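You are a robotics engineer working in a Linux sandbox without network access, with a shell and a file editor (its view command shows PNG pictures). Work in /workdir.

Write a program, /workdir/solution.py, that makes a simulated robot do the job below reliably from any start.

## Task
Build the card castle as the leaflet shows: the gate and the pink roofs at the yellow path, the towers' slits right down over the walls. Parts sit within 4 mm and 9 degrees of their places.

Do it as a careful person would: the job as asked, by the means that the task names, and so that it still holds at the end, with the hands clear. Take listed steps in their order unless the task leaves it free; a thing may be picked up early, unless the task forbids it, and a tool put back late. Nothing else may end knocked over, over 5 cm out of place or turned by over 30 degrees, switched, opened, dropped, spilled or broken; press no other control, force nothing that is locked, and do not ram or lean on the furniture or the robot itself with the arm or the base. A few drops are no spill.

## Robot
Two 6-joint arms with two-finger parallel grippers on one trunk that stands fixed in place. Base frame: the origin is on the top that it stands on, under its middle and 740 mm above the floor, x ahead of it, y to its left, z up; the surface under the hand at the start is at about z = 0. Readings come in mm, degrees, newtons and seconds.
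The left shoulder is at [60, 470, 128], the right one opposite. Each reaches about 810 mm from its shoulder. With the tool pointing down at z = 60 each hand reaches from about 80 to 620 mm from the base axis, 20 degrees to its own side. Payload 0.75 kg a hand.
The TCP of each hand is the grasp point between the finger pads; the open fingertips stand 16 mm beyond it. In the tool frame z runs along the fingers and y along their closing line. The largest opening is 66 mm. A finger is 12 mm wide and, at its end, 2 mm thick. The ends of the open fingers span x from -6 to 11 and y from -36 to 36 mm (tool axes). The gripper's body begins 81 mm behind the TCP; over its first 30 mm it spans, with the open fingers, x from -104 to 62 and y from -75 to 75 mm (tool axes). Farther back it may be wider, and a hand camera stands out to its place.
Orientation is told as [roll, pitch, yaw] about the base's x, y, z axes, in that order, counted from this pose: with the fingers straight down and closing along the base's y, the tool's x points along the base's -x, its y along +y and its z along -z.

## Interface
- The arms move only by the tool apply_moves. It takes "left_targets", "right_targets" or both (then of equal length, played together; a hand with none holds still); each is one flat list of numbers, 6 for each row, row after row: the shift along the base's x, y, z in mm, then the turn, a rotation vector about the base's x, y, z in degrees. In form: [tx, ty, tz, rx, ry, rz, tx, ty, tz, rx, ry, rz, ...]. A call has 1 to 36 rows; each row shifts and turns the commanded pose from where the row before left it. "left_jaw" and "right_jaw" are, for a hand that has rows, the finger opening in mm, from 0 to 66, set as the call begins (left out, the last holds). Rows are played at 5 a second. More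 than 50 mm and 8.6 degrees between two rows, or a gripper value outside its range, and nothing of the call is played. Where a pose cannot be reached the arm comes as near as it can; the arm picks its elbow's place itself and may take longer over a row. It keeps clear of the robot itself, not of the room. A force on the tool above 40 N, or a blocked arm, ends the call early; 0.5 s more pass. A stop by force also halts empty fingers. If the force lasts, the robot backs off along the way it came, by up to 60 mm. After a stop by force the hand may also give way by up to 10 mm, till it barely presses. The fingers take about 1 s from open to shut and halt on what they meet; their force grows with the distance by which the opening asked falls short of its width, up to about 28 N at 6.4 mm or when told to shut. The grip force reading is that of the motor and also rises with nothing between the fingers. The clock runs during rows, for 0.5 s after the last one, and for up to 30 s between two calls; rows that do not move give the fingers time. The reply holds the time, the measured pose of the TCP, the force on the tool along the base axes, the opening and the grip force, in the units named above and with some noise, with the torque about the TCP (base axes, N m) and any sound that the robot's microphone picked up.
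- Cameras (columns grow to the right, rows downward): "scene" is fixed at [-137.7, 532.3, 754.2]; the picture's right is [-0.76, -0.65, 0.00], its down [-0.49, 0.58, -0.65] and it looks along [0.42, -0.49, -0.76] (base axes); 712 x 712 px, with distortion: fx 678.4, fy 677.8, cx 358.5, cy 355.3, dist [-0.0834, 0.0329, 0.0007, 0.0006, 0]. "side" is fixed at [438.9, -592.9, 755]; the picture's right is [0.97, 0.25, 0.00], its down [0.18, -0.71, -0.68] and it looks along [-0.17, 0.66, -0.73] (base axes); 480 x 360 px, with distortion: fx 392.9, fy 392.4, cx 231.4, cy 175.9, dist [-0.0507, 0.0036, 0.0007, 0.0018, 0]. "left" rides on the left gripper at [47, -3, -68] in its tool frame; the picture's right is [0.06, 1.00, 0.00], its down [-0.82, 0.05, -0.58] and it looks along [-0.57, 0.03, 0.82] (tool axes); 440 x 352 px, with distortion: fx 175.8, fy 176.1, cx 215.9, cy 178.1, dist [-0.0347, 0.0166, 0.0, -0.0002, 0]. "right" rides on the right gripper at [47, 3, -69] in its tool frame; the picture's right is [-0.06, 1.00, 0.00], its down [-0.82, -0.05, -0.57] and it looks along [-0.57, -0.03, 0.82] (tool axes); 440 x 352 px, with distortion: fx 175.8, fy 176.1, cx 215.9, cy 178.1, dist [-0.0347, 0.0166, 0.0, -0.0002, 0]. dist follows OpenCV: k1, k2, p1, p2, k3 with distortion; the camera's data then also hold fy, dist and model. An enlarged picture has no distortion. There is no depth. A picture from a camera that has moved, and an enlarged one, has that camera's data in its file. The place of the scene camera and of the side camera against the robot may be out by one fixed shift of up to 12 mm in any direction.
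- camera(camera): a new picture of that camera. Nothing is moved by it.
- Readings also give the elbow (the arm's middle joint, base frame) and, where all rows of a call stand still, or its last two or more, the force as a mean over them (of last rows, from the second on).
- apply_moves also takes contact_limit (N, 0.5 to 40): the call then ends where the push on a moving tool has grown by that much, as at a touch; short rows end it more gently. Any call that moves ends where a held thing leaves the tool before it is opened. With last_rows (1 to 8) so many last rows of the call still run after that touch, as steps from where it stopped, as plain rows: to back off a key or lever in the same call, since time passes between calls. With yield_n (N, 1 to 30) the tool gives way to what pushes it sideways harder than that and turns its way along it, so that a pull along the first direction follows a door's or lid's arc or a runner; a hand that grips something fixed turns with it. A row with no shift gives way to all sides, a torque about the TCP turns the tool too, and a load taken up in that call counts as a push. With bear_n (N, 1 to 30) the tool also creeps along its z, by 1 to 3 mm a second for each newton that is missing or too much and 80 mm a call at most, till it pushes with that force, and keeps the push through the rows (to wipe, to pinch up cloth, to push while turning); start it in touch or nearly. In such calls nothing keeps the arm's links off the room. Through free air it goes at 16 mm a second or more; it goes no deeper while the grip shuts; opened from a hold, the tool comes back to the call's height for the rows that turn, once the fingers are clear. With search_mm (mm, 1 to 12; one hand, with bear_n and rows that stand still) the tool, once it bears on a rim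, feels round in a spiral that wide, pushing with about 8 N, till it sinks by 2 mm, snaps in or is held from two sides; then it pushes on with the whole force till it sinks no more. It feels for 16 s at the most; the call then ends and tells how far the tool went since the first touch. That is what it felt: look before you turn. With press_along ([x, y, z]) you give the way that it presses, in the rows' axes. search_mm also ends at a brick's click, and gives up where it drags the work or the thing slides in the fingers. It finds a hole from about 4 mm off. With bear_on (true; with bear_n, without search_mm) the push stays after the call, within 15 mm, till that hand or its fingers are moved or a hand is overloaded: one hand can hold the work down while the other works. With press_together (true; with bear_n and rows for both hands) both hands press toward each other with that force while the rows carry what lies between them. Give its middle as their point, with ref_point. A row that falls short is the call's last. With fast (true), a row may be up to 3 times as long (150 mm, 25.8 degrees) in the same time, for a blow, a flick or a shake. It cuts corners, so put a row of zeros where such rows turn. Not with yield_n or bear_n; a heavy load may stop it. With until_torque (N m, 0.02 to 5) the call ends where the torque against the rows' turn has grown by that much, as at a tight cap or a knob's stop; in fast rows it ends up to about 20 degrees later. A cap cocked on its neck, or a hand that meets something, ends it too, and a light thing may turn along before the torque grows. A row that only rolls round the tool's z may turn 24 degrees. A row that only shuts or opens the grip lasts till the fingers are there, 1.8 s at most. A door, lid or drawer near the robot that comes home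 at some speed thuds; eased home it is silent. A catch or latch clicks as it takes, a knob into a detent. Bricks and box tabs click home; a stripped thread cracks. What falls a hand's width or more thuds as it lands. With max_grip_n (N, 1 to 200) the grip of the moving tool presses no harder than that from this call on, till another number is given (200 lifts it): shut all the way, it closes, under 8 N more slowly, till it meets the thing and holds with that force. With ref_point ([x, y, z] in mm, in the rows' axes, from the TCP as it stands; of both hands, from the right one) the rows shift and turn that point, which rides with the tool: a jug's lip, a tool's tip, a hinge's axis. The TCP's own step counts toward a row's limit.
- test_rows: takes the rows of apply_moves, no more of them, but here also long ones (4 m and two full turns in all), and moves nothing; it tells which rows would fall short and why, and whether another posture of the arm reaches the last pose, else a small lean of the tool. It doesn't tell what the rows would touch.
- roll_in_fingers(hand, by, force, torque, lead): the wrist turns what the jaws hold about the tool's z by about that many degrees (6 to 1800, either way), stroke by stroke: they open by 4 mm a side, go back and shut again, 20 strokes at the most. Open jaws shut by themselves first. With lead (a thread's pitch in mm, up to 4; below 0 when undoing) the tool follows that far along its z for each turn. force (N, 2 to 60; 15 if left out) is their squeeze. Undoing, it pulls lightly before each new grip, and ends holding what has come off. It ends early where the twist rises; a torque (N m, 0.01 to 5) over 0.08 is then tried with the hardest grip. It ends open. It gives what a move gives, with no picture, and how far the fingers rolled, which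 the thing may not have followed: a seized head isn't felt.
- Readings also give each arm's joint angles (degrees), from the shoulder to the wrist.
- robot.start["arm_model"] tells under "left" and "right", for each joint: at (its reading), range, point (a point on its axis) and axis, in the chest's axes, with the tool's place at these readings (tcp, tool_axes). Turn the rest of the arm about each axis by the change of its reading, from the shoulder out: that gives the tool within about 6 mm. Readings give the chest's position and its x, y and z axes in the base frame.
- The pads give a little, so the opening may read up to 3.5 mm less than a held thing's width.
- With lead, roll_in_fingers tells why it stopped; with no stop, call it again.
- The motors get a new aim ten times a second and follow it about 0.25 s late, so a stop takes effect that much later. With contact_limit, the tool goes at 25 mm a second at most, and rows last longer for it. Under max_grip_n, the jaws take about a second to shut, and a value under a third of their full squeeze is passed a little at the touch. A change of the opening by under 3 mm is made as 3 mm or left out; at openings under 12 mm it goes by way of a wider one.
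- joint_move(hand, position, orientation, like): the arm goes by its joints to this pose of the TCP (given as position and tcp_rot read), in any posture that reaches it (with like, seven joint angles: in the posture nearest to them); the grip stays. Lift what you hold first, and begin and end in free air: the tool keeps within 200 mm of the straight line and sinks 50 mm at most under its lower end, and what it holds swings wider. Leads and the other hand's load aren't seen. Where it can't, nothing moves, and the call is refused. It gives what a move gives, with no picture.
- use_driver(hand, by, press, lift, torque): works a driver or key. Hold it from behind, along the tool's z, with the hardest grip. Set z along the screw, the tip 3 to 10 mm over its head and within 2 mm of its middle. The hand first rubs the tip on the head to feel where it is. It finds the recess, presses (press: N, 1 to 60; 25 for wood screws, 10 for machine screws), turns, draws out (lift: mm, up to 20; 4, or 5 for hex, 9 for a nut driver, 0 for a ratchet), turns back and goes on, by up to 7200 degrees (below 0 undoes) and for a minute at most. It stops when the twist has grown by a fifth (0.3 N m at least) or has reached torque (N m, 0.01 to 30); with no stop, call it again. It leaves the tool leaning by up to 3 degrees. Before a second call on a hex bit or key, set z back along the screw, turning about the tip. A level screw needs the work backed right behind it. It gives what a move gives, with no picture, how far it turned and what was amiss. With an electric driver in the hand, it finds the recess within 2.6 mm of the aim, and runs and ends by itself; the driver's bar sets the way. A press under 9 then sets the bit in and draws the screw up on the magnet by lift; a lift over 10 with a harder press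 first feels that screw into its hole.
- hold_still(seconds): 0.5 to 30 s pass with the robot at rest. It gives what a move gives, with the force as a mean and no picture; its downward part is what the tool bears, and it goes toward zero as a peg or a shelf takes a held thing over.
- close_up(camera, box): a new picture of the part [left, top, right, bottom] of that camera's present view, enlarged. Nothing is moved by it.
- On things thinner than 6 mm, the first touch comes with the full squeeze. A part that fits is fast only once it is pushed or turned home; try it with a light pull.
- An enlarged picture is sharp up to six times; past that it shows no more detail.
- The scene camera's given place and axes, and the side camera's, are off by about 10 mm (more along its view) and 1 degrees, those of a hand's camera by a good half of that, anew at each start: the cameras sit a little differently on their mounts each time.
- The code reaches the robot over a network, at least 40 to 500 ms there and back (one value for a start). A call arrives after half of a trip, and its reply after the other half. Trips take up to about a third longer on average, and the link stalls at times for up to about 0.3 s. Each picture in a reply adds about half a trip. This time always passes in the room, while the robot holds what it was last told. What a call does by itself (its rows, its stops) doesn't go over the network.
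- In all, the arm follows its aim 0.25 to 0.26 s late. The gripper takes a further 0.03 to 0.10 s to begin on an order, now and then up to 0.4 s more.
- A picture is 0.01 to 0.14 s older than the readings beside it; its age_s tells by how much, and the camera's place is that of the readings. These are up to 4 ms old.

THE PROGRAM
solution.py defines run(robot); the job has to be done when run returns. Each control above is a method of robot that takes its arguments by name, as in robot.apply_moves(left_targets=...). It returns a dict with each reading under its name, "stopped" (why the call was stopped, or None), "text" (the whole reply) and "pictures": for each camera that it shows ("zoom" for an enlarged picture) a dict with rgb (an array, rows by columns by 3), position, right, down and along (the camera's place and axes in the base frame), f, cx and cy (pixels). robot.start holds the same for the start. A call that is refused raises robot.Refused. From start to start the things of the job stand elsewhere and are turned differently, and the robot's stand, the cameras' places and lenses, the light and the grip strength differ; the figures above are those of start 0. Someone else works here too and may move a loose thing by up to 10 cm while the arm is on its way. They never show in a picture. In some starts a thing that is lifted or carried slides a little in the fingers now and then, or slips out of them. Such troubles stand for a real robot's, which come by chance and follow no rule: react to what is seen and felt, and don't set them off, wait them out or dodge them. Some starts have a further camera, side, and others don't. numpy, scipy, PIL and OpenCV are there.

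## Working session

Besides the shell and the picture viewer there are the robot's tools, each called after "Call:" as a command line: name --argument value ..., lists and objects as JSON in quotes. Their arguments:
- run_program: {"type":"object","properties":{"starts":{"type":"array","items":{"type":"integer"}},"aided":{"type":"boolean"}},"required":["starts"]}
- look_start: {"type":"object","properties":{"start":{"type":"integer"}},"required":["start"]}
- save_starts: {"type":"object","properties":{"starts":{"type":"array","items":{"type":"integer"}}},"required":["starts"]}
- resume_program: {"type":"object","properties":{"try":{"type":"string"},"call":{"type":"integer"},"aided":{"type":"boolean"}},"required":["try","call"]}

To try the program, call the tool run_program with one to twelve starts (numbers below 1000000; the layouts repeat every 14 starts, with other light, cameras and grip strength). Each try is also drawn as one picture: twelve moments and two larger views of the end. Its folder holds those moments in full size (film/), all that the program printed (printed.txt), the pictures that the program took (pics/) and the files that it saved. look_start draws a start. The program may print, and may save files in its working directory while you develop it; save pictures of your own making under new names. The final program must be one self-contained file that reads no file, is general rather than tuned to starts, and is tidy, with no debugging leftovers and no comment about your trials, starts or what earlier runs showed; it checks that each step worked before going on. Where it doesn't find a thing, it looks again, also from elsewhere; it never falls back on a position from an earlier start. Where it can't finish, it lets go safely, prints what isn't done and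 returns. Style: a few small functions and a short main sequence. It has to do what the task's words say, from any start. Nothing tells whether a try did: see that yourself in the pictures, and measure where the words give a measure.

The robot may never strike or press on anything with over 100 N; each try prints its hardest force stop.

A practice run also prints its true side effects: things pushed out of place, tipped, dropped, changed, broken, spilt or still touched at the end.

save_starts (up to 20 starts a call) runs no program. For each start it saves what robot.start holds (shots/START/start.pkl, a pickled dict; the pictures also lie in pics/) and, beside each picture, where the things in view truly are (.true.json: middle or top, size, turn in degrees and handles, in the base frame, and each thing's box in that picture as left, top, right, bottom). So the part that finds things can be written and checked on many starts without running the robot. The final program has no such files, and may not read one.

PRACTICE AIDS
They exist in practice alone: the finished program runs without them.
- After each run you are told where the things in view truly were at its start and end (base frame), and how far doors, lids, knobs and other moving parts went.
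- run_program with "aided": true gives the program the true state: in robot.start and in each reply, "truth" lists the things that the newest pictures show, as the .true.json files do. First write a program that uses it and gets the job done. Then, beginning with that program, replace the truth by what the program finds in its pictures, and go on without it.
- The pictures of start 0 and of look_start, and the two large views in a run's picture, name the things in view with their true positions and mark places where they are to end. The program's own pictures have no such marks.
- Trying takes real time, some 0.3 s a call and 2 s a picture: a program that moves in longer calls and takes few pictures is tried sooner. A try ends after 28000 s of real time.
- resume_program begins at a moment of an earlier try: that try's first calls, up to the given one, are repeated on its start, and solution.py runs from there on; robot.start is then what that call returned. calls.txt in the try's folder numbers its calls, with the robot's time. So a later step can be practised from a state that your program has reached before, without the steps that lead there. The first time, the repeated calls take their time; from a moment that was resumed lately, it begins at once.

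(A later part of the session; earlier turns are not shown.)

```bash
cd /workdir; cat src/f_plan.py
```

```text
# ---------------------------------------------------------------- parts, grasps and free ways

class Pinches:
    """Ways to hold a part: the tool's poses on it, the widths between the fingers, their costs and manners."""

    def __init__(self, rows):
        self.poses, self.widths, self.costs, self.manners = (np.array(column) for column in zip(*rows))


class Kind:
    """A kind of part: its shape, how it is held and put in, and the tilts at which it can be left on the table."""

    def __init__(self, name, number, solids, paints, top, spare, turns, rests, holds, lookalikes):
        self.name, self.number, self.solids, self.paints, self.top = name, number, solids, paints, top
        self.cloud, self.coarse = skin(solids), skin(solids, 12)
        self.hull = np.unique(ConvexHull(np.concatenate([s.corners for s in solids])).equations.round(4), axis=0)
        self.rests, self.holds, self.lookalikes = rests, Pinches(holds), np.array(lookalikes)
        self.spare = spare  # by how much the open fingers are wider than what they take
        self.way_in, self.entry = (LONG_WAY, WALL_TOP) if name == "tower" else (SHORT_WAY, 8.2)
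        self.alike = np.array([frame(turn * Z) for turn in turns])
        leans = (0, 4.4, -4.4, 8.8, -8.8) if name == "wall" else (0,)  # a slot leaves a wall that much play
        self.leans = np.array([frame(lean * X, 4.5 * Z) @ frame(at=-4.5 * Z) for lean in leans])


def pinches(point, width, depth, turns, leans, cost=0.0, manner="plain"):
    """Grasps at a point of a part, with their costs: best is a lean that shows the part to the hand camera."""
    return [(pointing(point, turn, lean) @ frame(at=[-3.5, 0, -depth]), width,
             cost + min(abs(lean + 22) / 22, 2.5) ** 2 + 4 * (lean > 5), manner) for turn in turns for lean in leans]


def merlon_pinches():
    """Grasps across two merlons. In the grazing ones, for a fallen wall, the fingertips end at its far face."""
    grasps = []
    for x, turn in itertools.product((0, -22, 22), (90, 270)):
        for lean in range(-45, 46, 5):
            point = x, 0, WALL_SHOULDER + 1.3 + 1.5 * abs(np.tan(np.radians(lean)))
            grasps += pinches(point, 33, 16, [turn], [lean], 1.5 * (x != 0))
        for lean in [*range(-90, -30, 5), *range(35, 91, 5)]:
            cos, sin = np.cos(np.radians(lean)), abs(np.sin(np.radians(lean)))
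            far = np.sign(lean * (turn - 180))
            point = x, far * (1.5 - 5 * cos), WALL_SHOULDER + 1.5 + sin * (3 / max(cos, 0.3) - 5)
            grasps += pinches(point, 33, 16, [turn], [lean], 4 + 1.5 * (x != 0), "grazing")
    return grasps


# The way in: heights above the seat, each with the share of the supports' offset that the part follows there.
# So a tower takes the tops of leaning walls into its slits and then sets them upright.
SHORT_WAY = [(height, 1) for height in (20, 16, 12, 8, 5, 2, 0)]
LONG_WAY = [*((height, 1) for height in (72, 67, 62, 58, 54, 51)), (48, 0.9), (44, 0.7), (40, 0.45), (35, 0.2),
            *((height, 0) for height in (27, 18, 10, 6, 3, 0))]
ALL_ROUND = range(0, 360, 10)
SIDEWAYS = [side * lean for side in (-1, 1) for lean in (75, 90, 105, 120, 135)]
WALL = Kind("wall", 4, wall_model(), ("lilac", "pale"), WALL_TOP, 6, (0, 180), (-90, 90), merlon_pinches(),
            [frame(at=by * X) @ flip for flip in (frame(180 * X, WALL_TOP * Z), np.eye(4)) for by in (0, -11, 11, -22, 22)]
            + [frame(at=[along, 0, up]) for along in (0, -11, 11) for up in (-9, 9)])
TOWER = Kind("tower", 4, tower_model(), ("white", "hole", "purple"), TOWER_TOP, 18, (0,), (0, 90),
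             pinches((0, 0, 80), 44, 12, ALL_ROUND, range(-60, 61, 5))
             + [pinch for z in (65, 47, 30, 15) for pinch in pinches((0, 0, z), 44, 12, ALL_ROUND, SIDEWAYS, (65 - z) / 8)],
             [frame(at=by * Z) for by in (-12, 12)])
BLUE, PINK = (Kind(paint + " roof", 2, roof_model(paint), (paint,), ROOF_TOP, 14, ALL_ROUND, (0, 0, 12, 24, 120),
                   pinches((0, 0, 13), 52, 12, ALL_ROUND, [*range(-70, 71, 5), *SIDEWAYS]),
                   [frame(spin(2, turn) @ spin(0, tilt), 26 * Z) @ frame(at=-26 * Z)
                    for tilt in (120, 80, 40) for turn in range(0, 360, 60)])
              for paint in ("blue", "pink"))
KINDS = BLUE, PINK, WALL, TOWER
BY_THE_CONE = Pinches(pinches((0, 0, 46), 29, 12, ALL_ROUND, range(-65, 1, 5), manner="dragging"))  # no hold to lift by
TUBE = TOWER.solids[:5]  # a tower without its slits and windows

# Where the parts belong on the base: four slots, four corners and the corners' tops, each from the path round.
PLACES = [frame(90 * k * Z) @ frame(at=at) for at in ([0, -PITCH, FLOOR], [-PITCH, -PITCH, FLOOR],
          [-PITCH, -PITCH, FLOOR + TOWER_TOP - ROOF_PLUG]) for k in range(4)]
STEPS = {"gate": [0], "wall": [1, 2, 3], "tower": [4, 5, 6, 7], "blue roof": [10, 11], "pink roof": [8, 9]}


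class Part:
    """A piece of the kit, and the place in the castle that it has been built into, if any."""

    def __init__(self, kind, pose):
        self.kind, self.pose, self.gate, self.place = kind, pose, False, None
        self.suspect = False  # whether trouble may have moved it
        self.moves = 0  # how often it has been put aside
        self.darkness, self.sure = 0.0, True  # where a tower's side has looked dark; whether that settles its turn

    @property
    def name(self):
        return "gate" if self.gate else self.kind.name

    @property
    def middle(self):
        return apply(self.pose, self.kind.top / 2 * Z)

    @property
    def tilt(self):
        return angle(self.pose[:3, 2], Z)

    @property
    def racked(self):
        return self.kind is WALL and self.place is None and self.tilt < 12 and self.pose[2, 3] < FLOOR


class Table:
    """All that is known to stand on the table."""

    BASE_CLOUD, LEAFLET_CLOUD = skin(BASE, 4), skin(LEAFLET, 8)
    ROBOT_CLOUD = skin([Solid("black", rings((56, 0), (56, 70)), traced=False),
                        Solid("black", np.r_[rings((42, 70)), rings((60, 450)) - 90 * X], traced=False)]
                       + [Solid("black", rings((r, 0), (r, z)) + shoulder(side) * [1, 1, 0], traced=False)
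                          for side in (-1, 1) for r, z in ((113, 88), (65, 180))], 8)

    def __init__(self):
        self.base, self.leaflet, self.spots, self.parts = None, None, None, []
        self.mishaps, self.refused = [], []  # poses of a hand at which something went wrong, or that it can't reach
        self.rng = np.random.default_rng(0)

    def loose(self):
        return [part for part in self.parts if part.place is None]

    def built(self):
        return [part for part in self.parts if part.place is not None]

    def move_base(self, pose):
        for part in self.built():
            part.pose = pose @ inv(self.base) @ part.pose
        self.base = pose

    def work_left(self):
        """The leaflet's steps that aren't finished, each with its places that are still empty."""
        steps = [(name, [place for place in places if place not in [part.place for part in self.parts]])
                 for name, places in STEPS.items()]
        return [(name, places) for name, places in steps if places]

    def seats(self, kind, place):
        return self.base @ PLACES[place] @ kind.alike

    def is_seated(self, part, place):
        gaps = np.array([gap(seat, part.pose) for seat in self.seats(part.kind, place)])
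        turn = np.linalg.norm(gaps[:, 3:], axis=1).min()
        return np.linalg.norm(gaps[0, :3]) < 3.3 and turn < (11 if part.kind is WALL else 7.5)

    def is_on_base(self, part):
        return np.abs(apply(inv(self.base) @ part.pose, part.kind.cloud)[:, :2]).max(1).min() < 95

    def of_kind(self, kind):
        return [part for part in self.parts if part.kind is kind]

    def supports(self, place):
        """The built parts that the part for this place has to fit onto."""
        under = () if place < 4 else (place - 4, (place - 1) % 4) if place < 8 else (place - 4,)
        return [part for part in self.parts if part.place in under]

    def is_covered(self, part):
        return any(part in self.supports(other.place) for other in self.built())

    def obstacles(self, *ignored):
        clouds = [apply(part.pose, part.kind.cloud) for part in self.parts if part not in ignored]
        clouds += [apply(pose, cloud) for pose, cloud in ((self.base, self.BASE_CLOUD), (np.eye(4), self.ROBOT_CLOUD),
                                                          (self.leaflet, self.LEAFLET_CLOUD)) if pose is not None]
        return cKDTree(np.concatenate(clouds), balanced_tree=False)

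    def scenery(self, but=None, base=True):
        """What can hide a part or lie behind it in a picture."""
        racks = [(RACK, frame(heading(part.pose[:, 0]) * Z, [*part.pose[:2, 3], BOARD]))
                 for part in self.parts if part.racked and not self.is_on_base(part)]
        parts = [(part.kind.solids, part.pose) for part in self.parts if part is not but]
        return parts + racks + [(BASE, self.base)] * base


def clearance(obstacles, poses, balls):
    """For each pose, the least room between the balls and the obstacles or the table top."""
    centres = balls[:, :3] @ np.swapaxes(poses[:, :3, :3], 1, 2) + poses[:, None, :3, 3]
    near = obstacles.query(centres, eps=0.1, distance_upper_bound=70)[0]
    return (np.minimum(near, centres[..., 2] - 2) - balls[:, 3]).min(1)


def raised(poses, heights):
    """The poses at each of these heights above themselves."""
    return np.array([frame(at=height * Z) @ poses for height in heights])


def strain(arm, poses, rise):
    """A cost for working at these poses and up to rise mm above them; infinite where the arm can't."""
    leeway = arm.leeway(raised(poses, (0, rise))).min(0)
    stretch = np.clip(75 - joint_angles(arm.side, poses)[..., 2], 0, None)
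    return np.where(leeway > 0.5, np.interp(leeway, [0, 4, 8, 14], [5, 1.6, 0.6, 0]) + (stretch / 30) ** 2, np.inf)


def misgiving(table, pose):
    """A cost for a hand's pose that is much like one at which something went wrong, or one that the arm refused."""
    if any(np.linalg.norm(gap(pose, other)) < 8 for other in table.refused):
        return np.inf
    return sum(3 * np.exp(-np.square(gap(pose, other) / [40, 40, 120, 20, 20, 20]).sum())
               for other in table.mishaps + 2 * table.refused)


def crowding(obstacles, poses, balls, grazing=False):
    """Costs for the hand's nearness to other things at these poses and on the way down to them."""
    way = raised(poses, (0, 20, 45, 70)).reshape(-1, 4, 4)
    room = clearance(obstacles, way, balls[balls[:, 2] < 5] if grazing else balls).reshape(4, -1).min(0)
    return np.where(room < 1, np.inf, np.clip(8 - room, 0, None) / 3)


def seating_costs(table, arm, part):
    """For each grasp, how awkward it is to put a part in at the easiest of the places that are left for it."""
    kind, obstacles = part.kind, table.obstacles(part)
    seats = np.concatenate([table.seats(kind, place)[:2] for place in dict(table.work_left())[part.name]])
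    poses, balls = seats[:, None] @ kind.holds.poses, hand_balls(kind.holds.widths[0] + kind.spare)
    costs = strain(arm, poses, kind.entry + 20)
    costs[np.isfinite(costs)] += crowding(obstacles, poses[np.isfinite(costs)], balls)
    if len(kind.alike) > 2:  # it may go in turned any way
        leans = kind.holds.poses[:, 2, [0, 2]].round(3) @ [1, 1e3]
        return np.array([costs[:, leans == lean].min() for lean in leans])
    return costs.min(0)


def pick_costs(arm, holds, poses):
    """For each grasp, how awkward it is to take a part that is at this pose, or at each of several."""
    picks = poses[..., None, :, :] @ holds.poses
    costs = holds.costs + strain(arm, picks, 60) + (np.degrees(np.arcsin(picks[..., 2, 1])) / 10) ** 2
    return np.where(picks[..., 2, 2] < -0.4, costs, np.inf)


def move_costs(arm, part, holds, goals):
    """For each grasp and goal, how awkward it is to take the part there."""
    costs = pick_costs(arm, holds, part.pose)
    usable, table = np.isfinite(costs), np.full((len(costs), len(goals)), np.inf)
    table[usable] = costs[usable, None] + strain(arm, goals @ holds.poses[usable, None], part.kind.entry + 20)
    return table


class Move:
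    """A plan for one arm to take a part with a grasp to a goal, which may be a place in the castle."""

    def __init__(self, cost, arm, part, holds, number, goal):
        self.cost, self.arm, self.part, self.goal, self.place = cost, arm, part, goal, None
        self.grasp, self.width, self.manner = holds.poses[number], holds.widths[number], holds.manners[number]


def plan_move(table, arms, part, goals, extra=0.0, holds=None):
    """The least awkward way to take the part to one of the goals without touching anything else, or None."""
    holds, obstacles, known = holds or part.kind.holds, table.obstacles(part), {}
    balls = hand_balls(holds.widths[0] + part.kind.spare)

    def crowded(pose, number):
        tool = pose @ holds.poses[number]
        key = (tool.round(2) + 0.0).tobytes()
        if key not in known:
            known[key] = crowding(obstacles, tool, balls, holds.manners[number] == "grazing")[0] + misgiving(table, tool)
        return known[key]

    costs = np.concatenate([move_costs(arm, part, holds, goals) + extra for arm in arms])
    best = Move(np.inf, None, part, holds, 0, None)
    for row in np.argsort(costs.min(1)):
        if costs[row].min() >= best.cost - 0.3:
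            break
        side, number = divmod(row, len(holds.poses))
        with_pick = costs[row] + crowded(part.pose, number)
        for column in np.argsort(with_pick)[:40]:
            if with_pick[column] >= best.cost - 0.1:
                break
            cost = with_pick[column] + crowded(goals[column], number)
            if cost < best.cost:
                best = Move(cost, arms[side], part, holds, number, goals[column])
    return best if best.arm else None


def easiest_goal(table, arm, goals, extra):
    """The number of the goal to which the arm can best take the part as it sits in the fingers, or None."""
    kind, poses, obstacles = arm.part.kind, goals @ inv(arm.held), table.obstacles(arm.part)
    costs = (strain(arm, poses, kind.entry + 20)
             + crowding(obstacles, poses, hand_balls(arm.width + kind.spare - 4), kind is WALL)
             + [np.linalg.norm(gap(arm.pose, pose)[3:]) / 200 + misgiving(table, pose) for pose in poses] + extra)
    return costs.argmin() if np.isfinite(costs).any() else None


def easiest_seat(table, arm, planned):
    """A place for the held part, best the planned one, and its seat on the base; at need a wall goes in leaning."""
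    kind = arm.part.kind
    choices = [(place, PLACES[place] @ turn @ lean, 6 * (place != planned) + angle(lean[:3, 2], Z))
               for place in dict(table.work_left())[arm.part.name] for turn in kind.alike for lean in kind.leans]
    places, seats, extra = zip(*choices)
    best = easiest_goal(table, arm, table.base @ np.array(seats), np.array(extra))
    if best is None:
        raise Trouble(f"the {arm.part.name} sits badly in the fingers")
    return places[best], seats[best]


def resting_poses(table, arms, part, count=400):
    """Poses in which a part can be left out of the way, and how awkward it is to build it in from each."""
    kind, rng = part.kind, table.rng
    obstacles = table.obstacles(part)
    room = obstacles.query(table.spots + [[20 * Z], [70 * Z]])[0].min(0)
    chosen = rng.choice(np.flatnonzero(room >= min(70 if kind is WALL else 48, np.percentile(room, 80))), count)
    tilts, roll = rng.choice(kind.rests, count), 90 - heading(part.pose[2])  # that roll keeps the same side up
    rolls = rng.normal(roll, 8, count) * (kind is not WALL)
    turned = spin(2, rng.uniform(0, 360, count)) @ spin(0, tilts) @ spin(2, rolls)
    poses = np.array([frame(R, spot - R[:, 2] * [1, 1, 0] * kind.top / 2 - (kind.coarse @ R[2]).min() * Z)
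                      for R, spot in zip(turned, table.spots[chosen])])
    upending = np.where(kind.holds.poses[:, 2, 2] < -0.55, 6, np.inf)  # the grasps by which it can be stood up
    onward = [(pick_costs(arm, kind.holds, poses) + np.minimum(seating_costs(table, arm, part), upending)).min(1)
              for arm in arms]
    balls = np.insert(kind.coarse, 3, 0, axis=1)
    spare = np.min([clearance(obstacles, lifted, balls) for lifted in raised(poses, (20, 50, 80))], axis=0)
    costs = np.minimum(np.min(onward, axis=0), 20) + np.abs(tilts) / 8 + np.clip(85 - room[chosen], 0, None) / 10
    return poses, np.where(spare > 14, costs, np.inf)


def plan_aside(table, arms, part):
    return plan_move(table, arms, part, *resting_poses(table, arms, part)) if part.moves < 5 else None


def plan_drag(table, arms, part):
    """A plan to draw a standing roof along by its cone to where its band is easier to take, or None."""
    if part.kind not in (BLUE, PINK) or part.tilt > 8 or part.moves > 2 or table.is_on_base(part):
        return None
    steps = np.array([spin(2, turn) @ X * far for turn in range(-90, 91, 15) for far in (25, 40, 55)])
    ways = apply(part.pose, 14 * Z) + np.multiply.outer([0.25, 0.5, 0.75, 1], steps)
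    room = table.obstacles(part).query(ways)[0] - ROOF_RADIUS
    goals = np.array([shifted(part.pose, step + 1.5 * Z) for step in steps])
    onward = np.min([pick_costs(arm, part.kind.holds, goals).min(1) for arm in arms], axis=0)
    costs = np.where(room.min(0) > 4, onward + np.clip(30 - room[-1], 0, None) / 4, np.inf)
    return plan_move(table, arms, part, goals, costs, BY_THE_CONE)


def plan_building(table, arms, parts, places):
    """The easiest move in the best pairing of parts and places, or None."""
    moves = {(part, place): plan_move(table, arms, part, table.seats(part.kind, place))
             for part in parts for place in places}
    costs = {pair: move.cost if move else 30 for pair, move in moves.items()}
    pairings = [list(zip(parts, order)) for order in itertools.permutations(places, len(parts))]
    pairing = min(pairings, key=lambda pairs: sum(costs[pair] for pair in pairs))
    part, place = min(pairing, key=costs.get)
    log("costs", [(part.middle.round()[:2], [round(costs[part, p], 1) for p in places]) for part in parts])
    if costs[part, place] < 30:
        moves[part, place].place = place
        return moves[part, place]


def possible_moves(table, arms):
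    """Plans for the next move, from the most to the least wanted; None for each that can't be made."""
    name, places = table.work_left()[0]
    parts = [part for part in table.loose() if part.name == name]
    ready = [part for part in parts if part.sure or part.moves > 1]
    for part in filter(table.is_on_base, table.loose()):
        if part in ready:
            yield plan_building(table, arms, [part], places)
        yield plan_aside(table, arms, part)
    building = plan_building(table, arms, ready, places) if ready else None
    for part in [building.part] * int(building.cost > 12) if building else parts:
        yield plan_drag(table, arms, part)
    yield building
    for part in parts:
        if not part.racked:
            yield plan_aside(table, arms, part)
    for part, other in sorted(itertools.product(parts, table.loose()),
                              key=lambda pair: np.linalg.norm(pair[0].middle - pair[1].middle)):
        near = 0 < np.linalg.norm(part.middle - other.middle) < 150
        if near and other.kind is not WALL and other.moves < 2:
            yield plan_aside(table, arms, other)


def plan_route(arm, goal, obstacles, balls):
    """Joint angles that lead up, across and down to the goal; the shortest such way with room to spare."""
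    hub = joint_angles(arm.side, arm.stance(270, 250, 290, -90, 0))
    heights = np.arange(0, 221, 20)
    legs = []
    for end in (arm.pose, goal):
        poses = raised(end, heights)
        room, leeway = clearance(obstacles, poses, balls), arm.leeway(poses)
        fine = (room > min(room[0], 4) - 2) & (leeway > min(leeway[0], 0) - 0.2)
        legs.append(joint_angles(arm.side, poses[:np.r_[fine, False].argmin()]))
    best = -np.inf, None
    for via in ([], [hub]):
        for up, down in sorted(itertools.product(*(range(0, len(leg), 2) for leg in legs)), key=sum):
            corners = [legs[0][up], *via, legs[1][down]]
            if via:
                corners[1] = np.r_[hub[:5], (corners[0][5] + corners[2][5]) / 2]
            across = np.concatenate([np.linspace(a, b, int(np.abs(a - b).max() / 3) + 2)
                                     for a, b in zip(corners, corners[1:])])
            room = clearance(obstacles, tool_pose(arm.side, across), balls).min()
            if room > best[0]:
                best = room, [*legs[0][1:up + 1], *corners, corners[-1], *legs[1][:down][::-1]]
            if room > 18:
                return best[1]
    return best[1] if best[0] > 3 else None
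```

```bash
cd /workdir; cat src/f_see.py src/h_main.py
```

```text
# ---------------------------------------------------------------- finding everything on the table

class Votes:
    """For points in the room over the table, how well all pictures agree that a kind of part is there."""

    CELL, LOW, SHAPE = 6.0, np.array([-138.0, -498, -6]), np.array([108, 167, 31])

    def __init__(self, views, known):
        cells = (grid(*map(np.arange, self.SHAPE)) * self.CELL + self.LOW).astype(np.float32)
        channels = [kind.paints for kind in KINDS] + [("table",), ("wood",)]
        sums = np.zeros((len(cells), len(channels) + 2), np.float32)
        for view in (view for view in views if not view.close):
            like = {paint: likeness(view.colour, paint) for paint in PAINTS}
            *layers, ground, solid = (np.max([like[paint] for paint in paints], axis=0) for paints in
                                      channels + [("table", "wood", "green"), ("white", "lilac", "hole")])
            layers += [cv2.erode(ground * (1 - solid), np.ones((2, 2))), np.ones_like(ground)]
            ahead = np.flatnonzero(unit(cells - np.float32(view.eye)) @ np.float32(view.pose[:3, 2]) > 0.5)
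            column, row = np.clip(view.project(cells[ahead]).round().astype(int), 0, view.size - 1).T
            telling = view.arm.clear.copy()
            for part in known:
                corners = apply(part.pose, part.kind.coarse)
                if ((corners - view.eye) @ view.pose[:3, 2]).min() > 20:
                    cv2.fillConvexPoly(telling, cv2.convexHull(view.project(corners).round().astype(np.int32)), 0)
            sums[ahead] += (np.dstack(layers) * telling[..., None])[row, column]
        *shares, empty = (sums[:, :-1] / (sums[:, -1:] + 1)).T.reshape(-1, *self.SHAPE)
        self.shares = {kind: share * np.exp(-6 * empty) for kind, share in zip(KINDS, shares)}
        unseen = 0.5 / (sums[:, -1] + 1).reshape(self.SHAPE)
        self.grounds = {level: (share + unseen)[..., level] for level, share in ((1, shares[-2]), (2, shares[-1]))}
        self.cells = cells.reshape(*self.SHAPE, 3)

    def flat_spots(self):
        """Points with bare table or board all round them."""
        disc = cv2.getStructuringElement(cv2.MORPH_ELLIPSE, (11, 11))
        return np.concatenate([self.cells[:, :, level][cv2.erode(share, disc, borderValue=0) > 0.4]
                               for level, share in self.grounds.items()])

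    def at(self, kind, points):
        index = np.moveaxis((points - self.LOW) / self.CELL, -1, 0)
        return map_coordinates(self.shares[kind], index, order=1, mode="nearest")

    def erase(self, kind, pose, margin):
        """Take back the votes in and round a part."""
        near = np.linalg.norm(self.cells - pose[:3, 3], axis=-1) < 120
        self.shares[kind][near] *= outside(kind.hull, apply(inv(pose), self.cells[near])) > margin

    def scattered(self, kind, upright, rng, count=6000):
        """Random poses, standing or fallen, whose middles lie where the votes stand out."""
        share, (x, _, z) = self.shares[kind].astype(float), np.moveaxis(self.cells, -1, 0)
        salience = np.clip(gaussian_filter(share, 1.2) - gaussian_filter(share, 5), 1e-6, None) ** 2
        salience *= np.abs(z - 7 - kind.top / 2) < 7 if upright else np.interp(z, [-6, 0, 45, 60, 120], [0, 1, 1, 0.1, 0])
        salience *= np.abs(x - 175) < 250
        tilts = rng.choice([0] if upright else [20, 45, 70, 90, 90, 90, 90, 120], count)
        poses = np.tile(np.eye(4), (count, 1, 1))
        poses[:, :3, :3] = spin(2, rng.uniform(0, 360, count)) @ spin(0, tilts) @ spin(2, rng.normal(0, 10, count))
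        poses[:, :3, 3] = rng.choice(self.cells.reshape(-1, 3), count, p=salience.ravel() / salience.sum())
        poses[:, 2, 3] = BOARD + 1 + kind.top / 2 if upright else poses[:, 2, 3]
        return poses @ frame(at=-kind.top / 2 * Z)

    def search(self, kind, probes, poses, freedom, rng):
        """By random steps from some poses, the one at which a shape stands out best."""
        inner, outer, outward = probes
        middle = inner.mean(0)
        for size in np.geomspace(1, 0.15, 12):
            within, without = (poses[:, None, :3, 3] + points @ np.swapaxes(poses[:, :3, :3], 1, 2)
                               for points in (inner, outer))
            beside = np.clip(1.1 - np.abs(poses[:, 2, :3] @ outward.T - 0.15) / 0.7, 0.001, 1)  # votes blur up and down
            merits = ((self.at(kind, within) * (within[..., 2] > -2)).mean(1)
                      - (self.at(kind, without) * beside).sum(1) / beside.sum(1))
            order = np.argsort(-merits)[:400]
            middles = within[order].mean(1)
            betters = np.triu(np.linalg.norm(middles[:, None] - middles, axis=2) < 40).sum(0)
            best = poses[order[betters < 4][:20]]
            poses = np.tile(best, (16, 1, 1))
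            steps = rng.normal(0, size, (len(poses), 6)) * freedom * (np.arange(len(poses)) >= len(best))[:, None]
            poses[:, :3, 3] += poses[:, :3, :3] @ middle + steps[:, :3]
            poses[:, :3, :3] = Rotation.from_rotvec(steps[:, 3:], degrees=True).as_matrix() @ poses[:, :3, :3]
            poses[:, :3, 3] -= poses[:, :3, :3] @ middle
        return best[0]


def probes_of(kind, rng, count=65):
    """Points just inside a part, points a little way outside it, and the outward direction at those."""
    points = rng.uniform(kind.cloud.min(0) - 12, kind.cloud.max(0) + 12, (8000, 3))
    inner, outer = (np.concatenate([some[np.abs(outside(kind.hull, some) - height) < 3.3][:count]
                                    for some in (points, points[::-1] * [1, kind is not WALL, 1])]) for height in (-3, 7))
    return inner, outer, kind.hull[(outer @ kind.hull[:, :3].T + kind.hull[:, 3]).argmax(1), :3]


def views_of(views, point, count=6):
    """The views that show a point largest."""
    def shows(view):
        pixels = view.project(point + 25 * np.r_[np.eye(3), -np.eye(3)])
        clear = view.holds(pixels) if view.close else view.sample(pixels, view.arm.clear)
        return (point - view.eye) @ view.pose[:3, 2] > 0 and clear.mean() > 0.8

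    return sorted(filter(shows, views), key=lambda view: np.linalg.norm(point - view.eye) / view.focal[0])[:count]


def find_leaflet(views, votes, rng):
    """The pose of the leaflet, as a thing to keep clear of: a white slope with green in its pictures."""
    inner = grid([16, 30], np.arange(-200, 201, 20), [12])
    outer = np.r_[grid([-8], np.arange(-200, 201, 20), [12]), grid(np.arange(16, 40, 4), [-226, 226], [12, 18])]
    best = 3, None
    for ahead in (0, 180):
        poses = np.array([frame((ahead + turn) * Z) @ frame(at=[far, aside, 0]) for turn, far, aside in
                          grid(np.arange(-28, 29, 4), np.arange(50, 480, 10), np.arange(-200, 201, 25))])
        pose = votes.search(TOWER, (inner, outer, 0 * outer), poses, [5, 15, 0, 0, 0, 2], rng)
        near, green = views_of(views, pose[:3, 3], 12), 0
        for view in near:
            pixels = view.project(apply(pose, Table.LEAFLET_CLOUD))
            green += (likeness(view.sample(pixels), "green") > 0.5) @ view.sample(pixels, view.arm.clear) / len(near)
        if green > best[0]:
            best = green, fit_model(near, LEAFLET, pose, [6, 10, 1, 0.5, 0.5, 2], reaches=(10, 6, 4)).pose
    return best[1]


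def resting_spots(table, arms, spots):
    """Of some bare spots, those in easy reach that are surely on the table, but not in the walls' rack."""
    things = table.obstacles().data
    things = things[things[:, 2] < 20, :2]
    spots = spots[((spots[:, :2] > things.min(0) + 40) & (spots[:, :2] < things.max(0) - 40)).all(1)]
    for wall in table.of_kind(WALL):
        spots = spots[(np.abs(apply(inv(wall.pose), spots)[:, :2]) > [70, 45]).any(1)]
    hands = np.array([frame(TOOL_DOWN, spot + 40 * Z) for spot in spots])
    return spots[np.max([arm.leeway(hands) for arm in arms], axis=0) > 2]


def find_slits(table, views, tower):
    """Turn the tower's pose about its axis, or end over end, till slits and windows lie where it has looked dark."""
    turns, heights = np.meshgrid(np.arange(0, 360, 3), np.arange(5.5, 90, 4), indexing="ij")
    outward, scenery = spin(2, turns)[..., 0], table.scenery(but=tower)
    marks = (((np.abs(wrap(turns)) < 4) | (np.abs(turns - 90) < 4)) & (heights < SLIT_TOP)
             | (np.abs(turns - 225) < 13) & (np.abs(np.abs(heights - 55) - 17) < 8))
    fresh = np.zeros(turns.shape)
    for view in views:
        pose = fit_model([view], TUBE, tower.pose, [2, 2, 2, 1, 1, 1], scenery, (4, 3)).pose
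        points = apply(pose, TOWER_RADIUS * outward + heights[..., None] * Z)
        rays, pixels = unit(points - view.eye), view.project(points)
        first = cast_rays([(TUBE, pose), *scenery, *view.hand], view.eye, rays.reshape(-1, 3))[0].reshape(turns.shape)
        facing = -(unit(rays @ pose[:3, :3] * [1, 1, 0.6]) * outward).sum(-1)
        seen = (first == 0) & view.holds(pixels) & (facing > 0.3)
        light = view.sample(pixels)[..., 0] * seen
        dark = np.ma.array(np.sort(light, axis=1)[:, -4:-3] - light, mask=~seen)
        dark = np.clip((dark - np.ma.median(dark, axis=0)).filled(0), 0, 0.6)
        dark = np.max([0.8 * np.roll(dark, 1, 0), dark, 0.8 * np.roll(dark, -1, 0)], axis=0)
        weight = seen * (seen.sum(1, keepdims=True) > 11) * np.minimum(facing / 0.3 - 1, 1)
        fresh += (dark - 0.2) * weight * (1 if view.close else 0.5)
    both = np.array([tower.darkness + 0 * fresh, fresh])
    choices = {(step, way): np.roll(both, -step - (way < 0), 1)[:, ::way, ::way]
               for step in range(len(turns)) for way in (1, -1)}
    scores = {key: maps[:, marks].sum() for key, maps in choices.items()}
    step, way = max(scores, key=scores.get)
    rival = max(score for (s, w), score in scores.items() if w != way or abs(wrap(3 * (s - step))) > 20)
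    tower.sure, (old, fresh) = scores[step, way] > rival + 6, choices[step, way]
    fine = max(range(-8, 9), key=lambda k: np.roll(np.maximum(fresh, 0) + 0.15 * old, -k, 0)[marks].sum())
    log("slits", scores[step, way], rival, step, way, fine)
    tower.darkness = old + np.roll(fresh, -fine, 0)
    over = np.eye(4) if way > 0 else frame(180 * X, TOWER_TOP * Z)
    tower.pose = tower.pose @ frame(3 * step * Z) @ over @ frame(3 * fine * Z)


def search_fit(table, views, solids, part, doubt):
    """Fit a part from its rough pose and, till that is convincing, from poses in which it would look much the same."""
    def merit(fit):
        return fit.merit() * (0.5 if overlaps(table, Part(part.kind, fit.pose), part) else 1)

    scenery, changes = table.scenery(but=part), part.kind.lookalikes
    reaches = (16, 8, 4) if views and views[0].close else (10, 6, 4)
    best = fit_model(views, solids, part.pose, doubt, scenery, reaches)
    for change in changes if best.share > 0.2 and (best.share < 0.75 or part.kind is WALL) else []:
        if doubt[3] > 3 or change[2, 3] == 0:
            best = max(best, fit_model(views, solids, best.pose @ change, doubt, scenery, reaches[1:]), key=merit)
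    for change in changes[table.rng.choice(len(changes), 20)]:
        if doubt[3] > 3 and 0.3 < best.share < 0.75:
            start = nudged(best.pose @ change, table.rng.normal(0, doubt / 2))
            best = max(best, fit_model(views, solids, start, doubt, scenery, reaches), key=merit)
    return best


def confirm(table, views, part, doubt):
    """Correct a part's pose from pictures; the fit."""
    kind, scenery, rough = part.kind, table.scenery(but=part), TUBE if part.kind is TOWER else part.kind.solids
    fit = search_fit(table, views, rough, part, doubt)
    for view in views:
        if view.close:  # it shows more than the arm knows of its own pose
            view.move(fit.pose @ inv(fit_model([view], rough, fit.pose, [2, 2, 2, 0.5, 0.5, 0.5], scenery).pose))
    part.pose = fit.pose
    if fit.share > 0.25 and kind is TOWER:
        find_slits(table, views, part)
    fit = fit_model(views, kind.solids, part.pose, doubt, scenery, (6, 4, 3))
    part.pose = fit.pose
    return fit


def is_same(part, other):
    """Whether two parts of a kind are really one."""
    across = np.abs(apply(inv(part.pose) @ other.pose, other.kind.coarse)[:, 1]).mean()
    apart = np.linalg.norm(part.middle - other.middle)
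    return part.kind is other.kind and (apart < 50 and across < 6 if part.kind is WALL else apart < 15)


def overlaps(table, part, but=None):
    """Whether a part would reach into the table top, the base or another part."""
    points, others = apply(part.pose, part.kind.coarse), [other for other in table.parts if other is not but]
    hulls = [(other.kind.hull, other.pose, 11 if other.kind is TOWER else 5) for other in others]  # towers are hollow
    hulls.append((BASE[0].planes, table.base, 5))
    return (points[:, 2].min() < -7 or any(is_same(other, part) for other in others)
            or any((outside(hull, apply(inv(pose), points)) < -deep).mean() > 0.03 for hull, pose, deep in hulls))


def guesses_for(table, votes, kind):
    """Rough poses, one by one, at which a missing part may be: standing ones first, then those that lie anyhow."""
    share, rng, tried = votes.shares[kind], table.rng, []
    for name, places in table.work_left()[:1]:
        if table.spots is not None and name.replace("gate", "wall") == kind.name:
            yield from (table.base @ PLACES[place] @ lean for place in places for lean in kind.leans)
    for upright, tries in ((True, 3 + kind.number), (False, 12)):
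        votes.shares[kind] = share.copy()
        for _ in range(tries):
            for part in table.parts:
                if kind is WALL and part.racked and part not in tried:
                    tried.append(part)
                    yield from (part.pose @ frame(at=side * RACK_PITCH * Y) for side in (-1, 1))
                if part.kind is kind:
                    votes.erase(kind, part.pose, 15)
            freedom = [6, 6, 0, 0, 0, 10] if upright else [6, 6, 6, 10, 10, 10]
            pose = votes.search(kind, probes_of(kind, rng), votes.scattered(kind, upright, rng), freedom, rng)
            yield pose
            votes.erase(kind, pose, 0)
    for wall, side, tilt in itertools.product(table.of_kind(WALL) * (kind is WALL), (-1, 1), (15, 25, 38, 55)):
        if wall.tilt < 12:  # leaning against another wall
            yield wall.pose @ frame(side * tilt * X, side * (3 + 60 * np.sin(np.radians(tilt))) * Y)


def find_parts(table, views, votes, enough=0.58, phantoms=()):
    """Add the parts that the table lacks, as far as the pictures show them; those that need a closer look."""
    possible, doubtful = outside(BASE[0].planes, apply(inv(table.base), votes.cells)) > 4, []
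    if table.leaflet is not None:
        cells = apply(inv(table.leaflet), votes.cells)
        possible &= (cells[..., 0] < 0.47 * cells[..., 2]) | (np.abs(cells[..., 1]) > 230)
    for kind in KINDS:
        votes.shares[kind] *= possible
        for pose in guesses_for(table, votes, kind) if len(table.of_kind(kind)) < kind.number else []:
            part = Part(kind, pose)
            if any(is_same(other, part) for other in table.parts):
                continue
            doubt = [10, 10, 1, 1.5, 1.5, 15] if kind is WALL and part.tilt < 10 else [10, 10, 10, 15, 15, 15]
            fit = confirm(table, views_of(views, part.middle), part, np.array(doubt))
            good = (fit.share > (0.48 if part.racked else enough) and fit.count > 60 and not overlaps(table, part)
                    and not any(np.linalg.norm(gap(other.pose, part.pose)) < 7 for other in phantoms))
            log("  found" if good else "  not", kind.name, part.middle.round(), round(part.tilt), 0, fit.share, fit.count)
            if good:
                table.parts.append(part)
                if kind is TOWER or fit.share < (0.6 if part.racked else 0.7) or part.tilt > 30 or table.is_on_base(part):
                    doubtful.append(part)
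                if len(table.of_kind(kind)) == kind.number:
                    break
    return doubtful


def door_darkness(table, views, wall):
    """By how much the wall's faces are darker where a gate has its door than to the sides of that."""
    points, lights = apply(wall.pose, grid([-30, -7, 7, 30], [0], [18, 22, 26])), []
    for view in views_of(views, wall.middle, 10):
        scene = [(WALL.solids, wall.pose), *table.scenery(but=wall)]
        number = cast_rays(scene, view.eye, unit(points - view.eye))[0].reshape(4, 3)
        light = view.sample(view.project(points))[:, 0].reshape(4, 3)
        if abs(unit(wall.middle - view.eye) @ wall.pose[:3, 1]) > 0.15:
            lights += list(([1, -1, -1, 1] @ light / 2)[np.isin(number, (0, 1)).all(0)])
    return np.median(lights) if lights else 0.0


# ---------------------------------------------------------------- looking over the table, and the job itself

PATIENCE = 7  # how many troubles to bear at one stage of the castle

# Stances (x, y, z, turn, lean) to take pictures from; the low ones are for the empty base only.
REST = 280, 450, 300, 0, 0
HIGH_TOUR = [(330, 420, 290, -140, -5), (340, 260, 290, -175, -10), (330, 90, 290, -160, 0),
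             PARKED, (330, 130, 290, -60, 0), (250, 330, 300, -20, -5), (200, 150, 300, 0, -10),
             (220, 130, 280, 65, -10), (160, 210, 290, 90, -5), (150, 260, 280, -140, -15)]
LOW_TOUR = [(210, 400, 300, -90, 0), (210, 290, 300, -90, 10), (200, 300, 260, -180, 0), (200, 150, 260, -180, 0),
            (170, 0, 190, -180, -25), (190, -20, 180, -90, -25), (210, 170, 290, -90, 10), (140, 20, 180, 0, 30),
            (190, -10, 180, 30, 18)]


def tour(arm, stances, jitter=np.zeros(5)):
    views = []
    for stance in stances:
        with contextlib.suppress(Trouble):
            arm.swing(arm.stance(*stance + jitter))
        views.append(arm.look())
    arm.swing(arm.stance(*REST))
    return views


def get_bearings(table, arms):
    """Calibrate cameras and arms on the base; the pictures taken for that."""
    views = []
    for arm in arms:
        x, y, z = arm.pose[:3, 3]
        arm.glide(shifted(arm.pose, [min(x, 330) - x, 0, max(0, 280 - z) * (abs(y) > 200)]), 40)
        arm.swing(arm.stance(*REST), jaw=66)
    for arm in arms:
        for stance in LOW_TOUR[:4]:
            arm.swing(arm.stance(*stance))
            if calibrate_camera(arm):
                break
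        own = tour(arm, LOW_TOUR) + tour(arm, HIGH_TOUR)
        calibrate_colours(arm, own)
        views += own
    table.base = calibrate_arms(arms, views)
    return views


def look_again(table, arms):
    """New pictures of the whole table, from stances a little off the earlier ones."""
    inspect(table, arms)
    for arm in arms:
        arm.swing(arm.stance(*REST), jaw=66)
    jitter = table.rng.uniform([-10, 0, 0, -15, -6], [10, 25, 15, 15, 6])
    views = [view for arm in arms for view in tour(arm, HIGH_TOUR, jitter)]
    near, scenery = views_of(views, table.base[:3, 3], 8), table.scenery(base=False)
    fit = fit_model(near, BASE, table.base, [6, 6, 2, 0.3, 0.3, 2], scenery, (10, 5, 3))
    log("base again", gap(table.base, fit.pose), fit.share)
    if fit.share < 0.55:
        fits = [fit_model(near, BASE, found.pose, [9, 9, 9, 3, 3, 3]) for found in map(find_base, near) if found]
        if not fits:
            raise Trouble("the base isn't seen")
        fit = max(fits, key=lambda fit: fit.count)
        fit.pose = path_first(fit.pose, views)
    table.move_base(fit.pose)
    return views


def check_loose(table, views):
    """Forget the loose parts that the pictures don't show where they were; those that need a closer look."""
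    doubtful = []
    for part in table.loose():
        fit = fit_model(views_of(views, part.middle), part.kind.solids, part.pose, [4, 4, 4, 3, 3, 3],
                        table.scenery(but=part), (4, 3))
        log("known", part.name, part.middle.round(), gap(part.pose, fit.pose), fit.share)
        if fit.share < 0.45 or np.abs(gap(part.pose, fit.pose)).max() > 10:
            table.parts.remove(part)
        elif fit.share < 0.6 or part.suspect:
            doubtful.append(part)
    return doubtful


def take_stock(table, arms, views):
    """Find out from the pictures where every part is, and which ones sit in their places."""
    log("survey", snapshot(table, views))
    doubtful, phantoms = check_loose(table, views), []
    for enough in (0.58, 0.48):
        if len(table.parts) < len(PLACES):
            votes = Votes(views, table.parts)
            table.leaflet = find_leaflet(views, votes, table.rng) if table.leaflet is None else table.leaflet
            doubtful += find_parts(table, views, votes, enough, phantoms)
        phantoms, doubtful = [part for part in doubtful if not study(table, arms, views, part)], []
    walls = table.of_kind(WALL)
    if walls and not any(wall.gate for wall in walls):
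        darkness = [door_darkness(table, views, wall) for wall in walls]
        log("doors", darkness)
        walls[np.argmax(darkness)].gate = max(darkness) > 0.3
    if table.spots is None:
        table.spots = resting_spots(table, arms, Votes(views, table.parts).flat_spots())
    for name, places in table.work_left():
        for part, place in itertools.product(table.loose(), places):
            if part.name == name and table.is_seated(part, place):
                part.place = place
    log("stock", [(p.name, p.middle.round(), round(p.tilt), p.place) for p in table.parts], len(table.spots))


def run(robot):
    table, arms = Table(), [Arm(robot, name) for name in ("left", "right")]
    troubles = []  # for each, how many parts had been built in
    while troubles.count(len(table.built())) < PATIENCE:
        try:
            take_stock(table, arms, get_bearings(table, arms) if table.base is None else look_again(table, arms))
            if len(table.parts) < len(PLACES) and troubles.count(len(table.built())) < 3:
                raise Trouble("not all parts are seen")
            while table.work_left():
                make_move(table, arms)
            if not inspect(table, arms):
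                raise Trouble("not all that is built sits in its place")
            print("The castle is built.")
            return
        except (Trouble, robot.Refused) as trouble:
            print(f"Looking again: {trouble}.")
            log("!! TROUBLE", trouble, len(REC))
            troubles.append(len(table.built()))
            table.mishaps += [arm.pose for arm in arms]
            for arm in arms:
                with contextlib.suppress(Trouble, robot.Refused):
                    free_hand(table, arms, arm)
    print("Not done:", ", ".join(f"{len(places)} x {name}" for name, places in table.work_left()) or "the last check")
```

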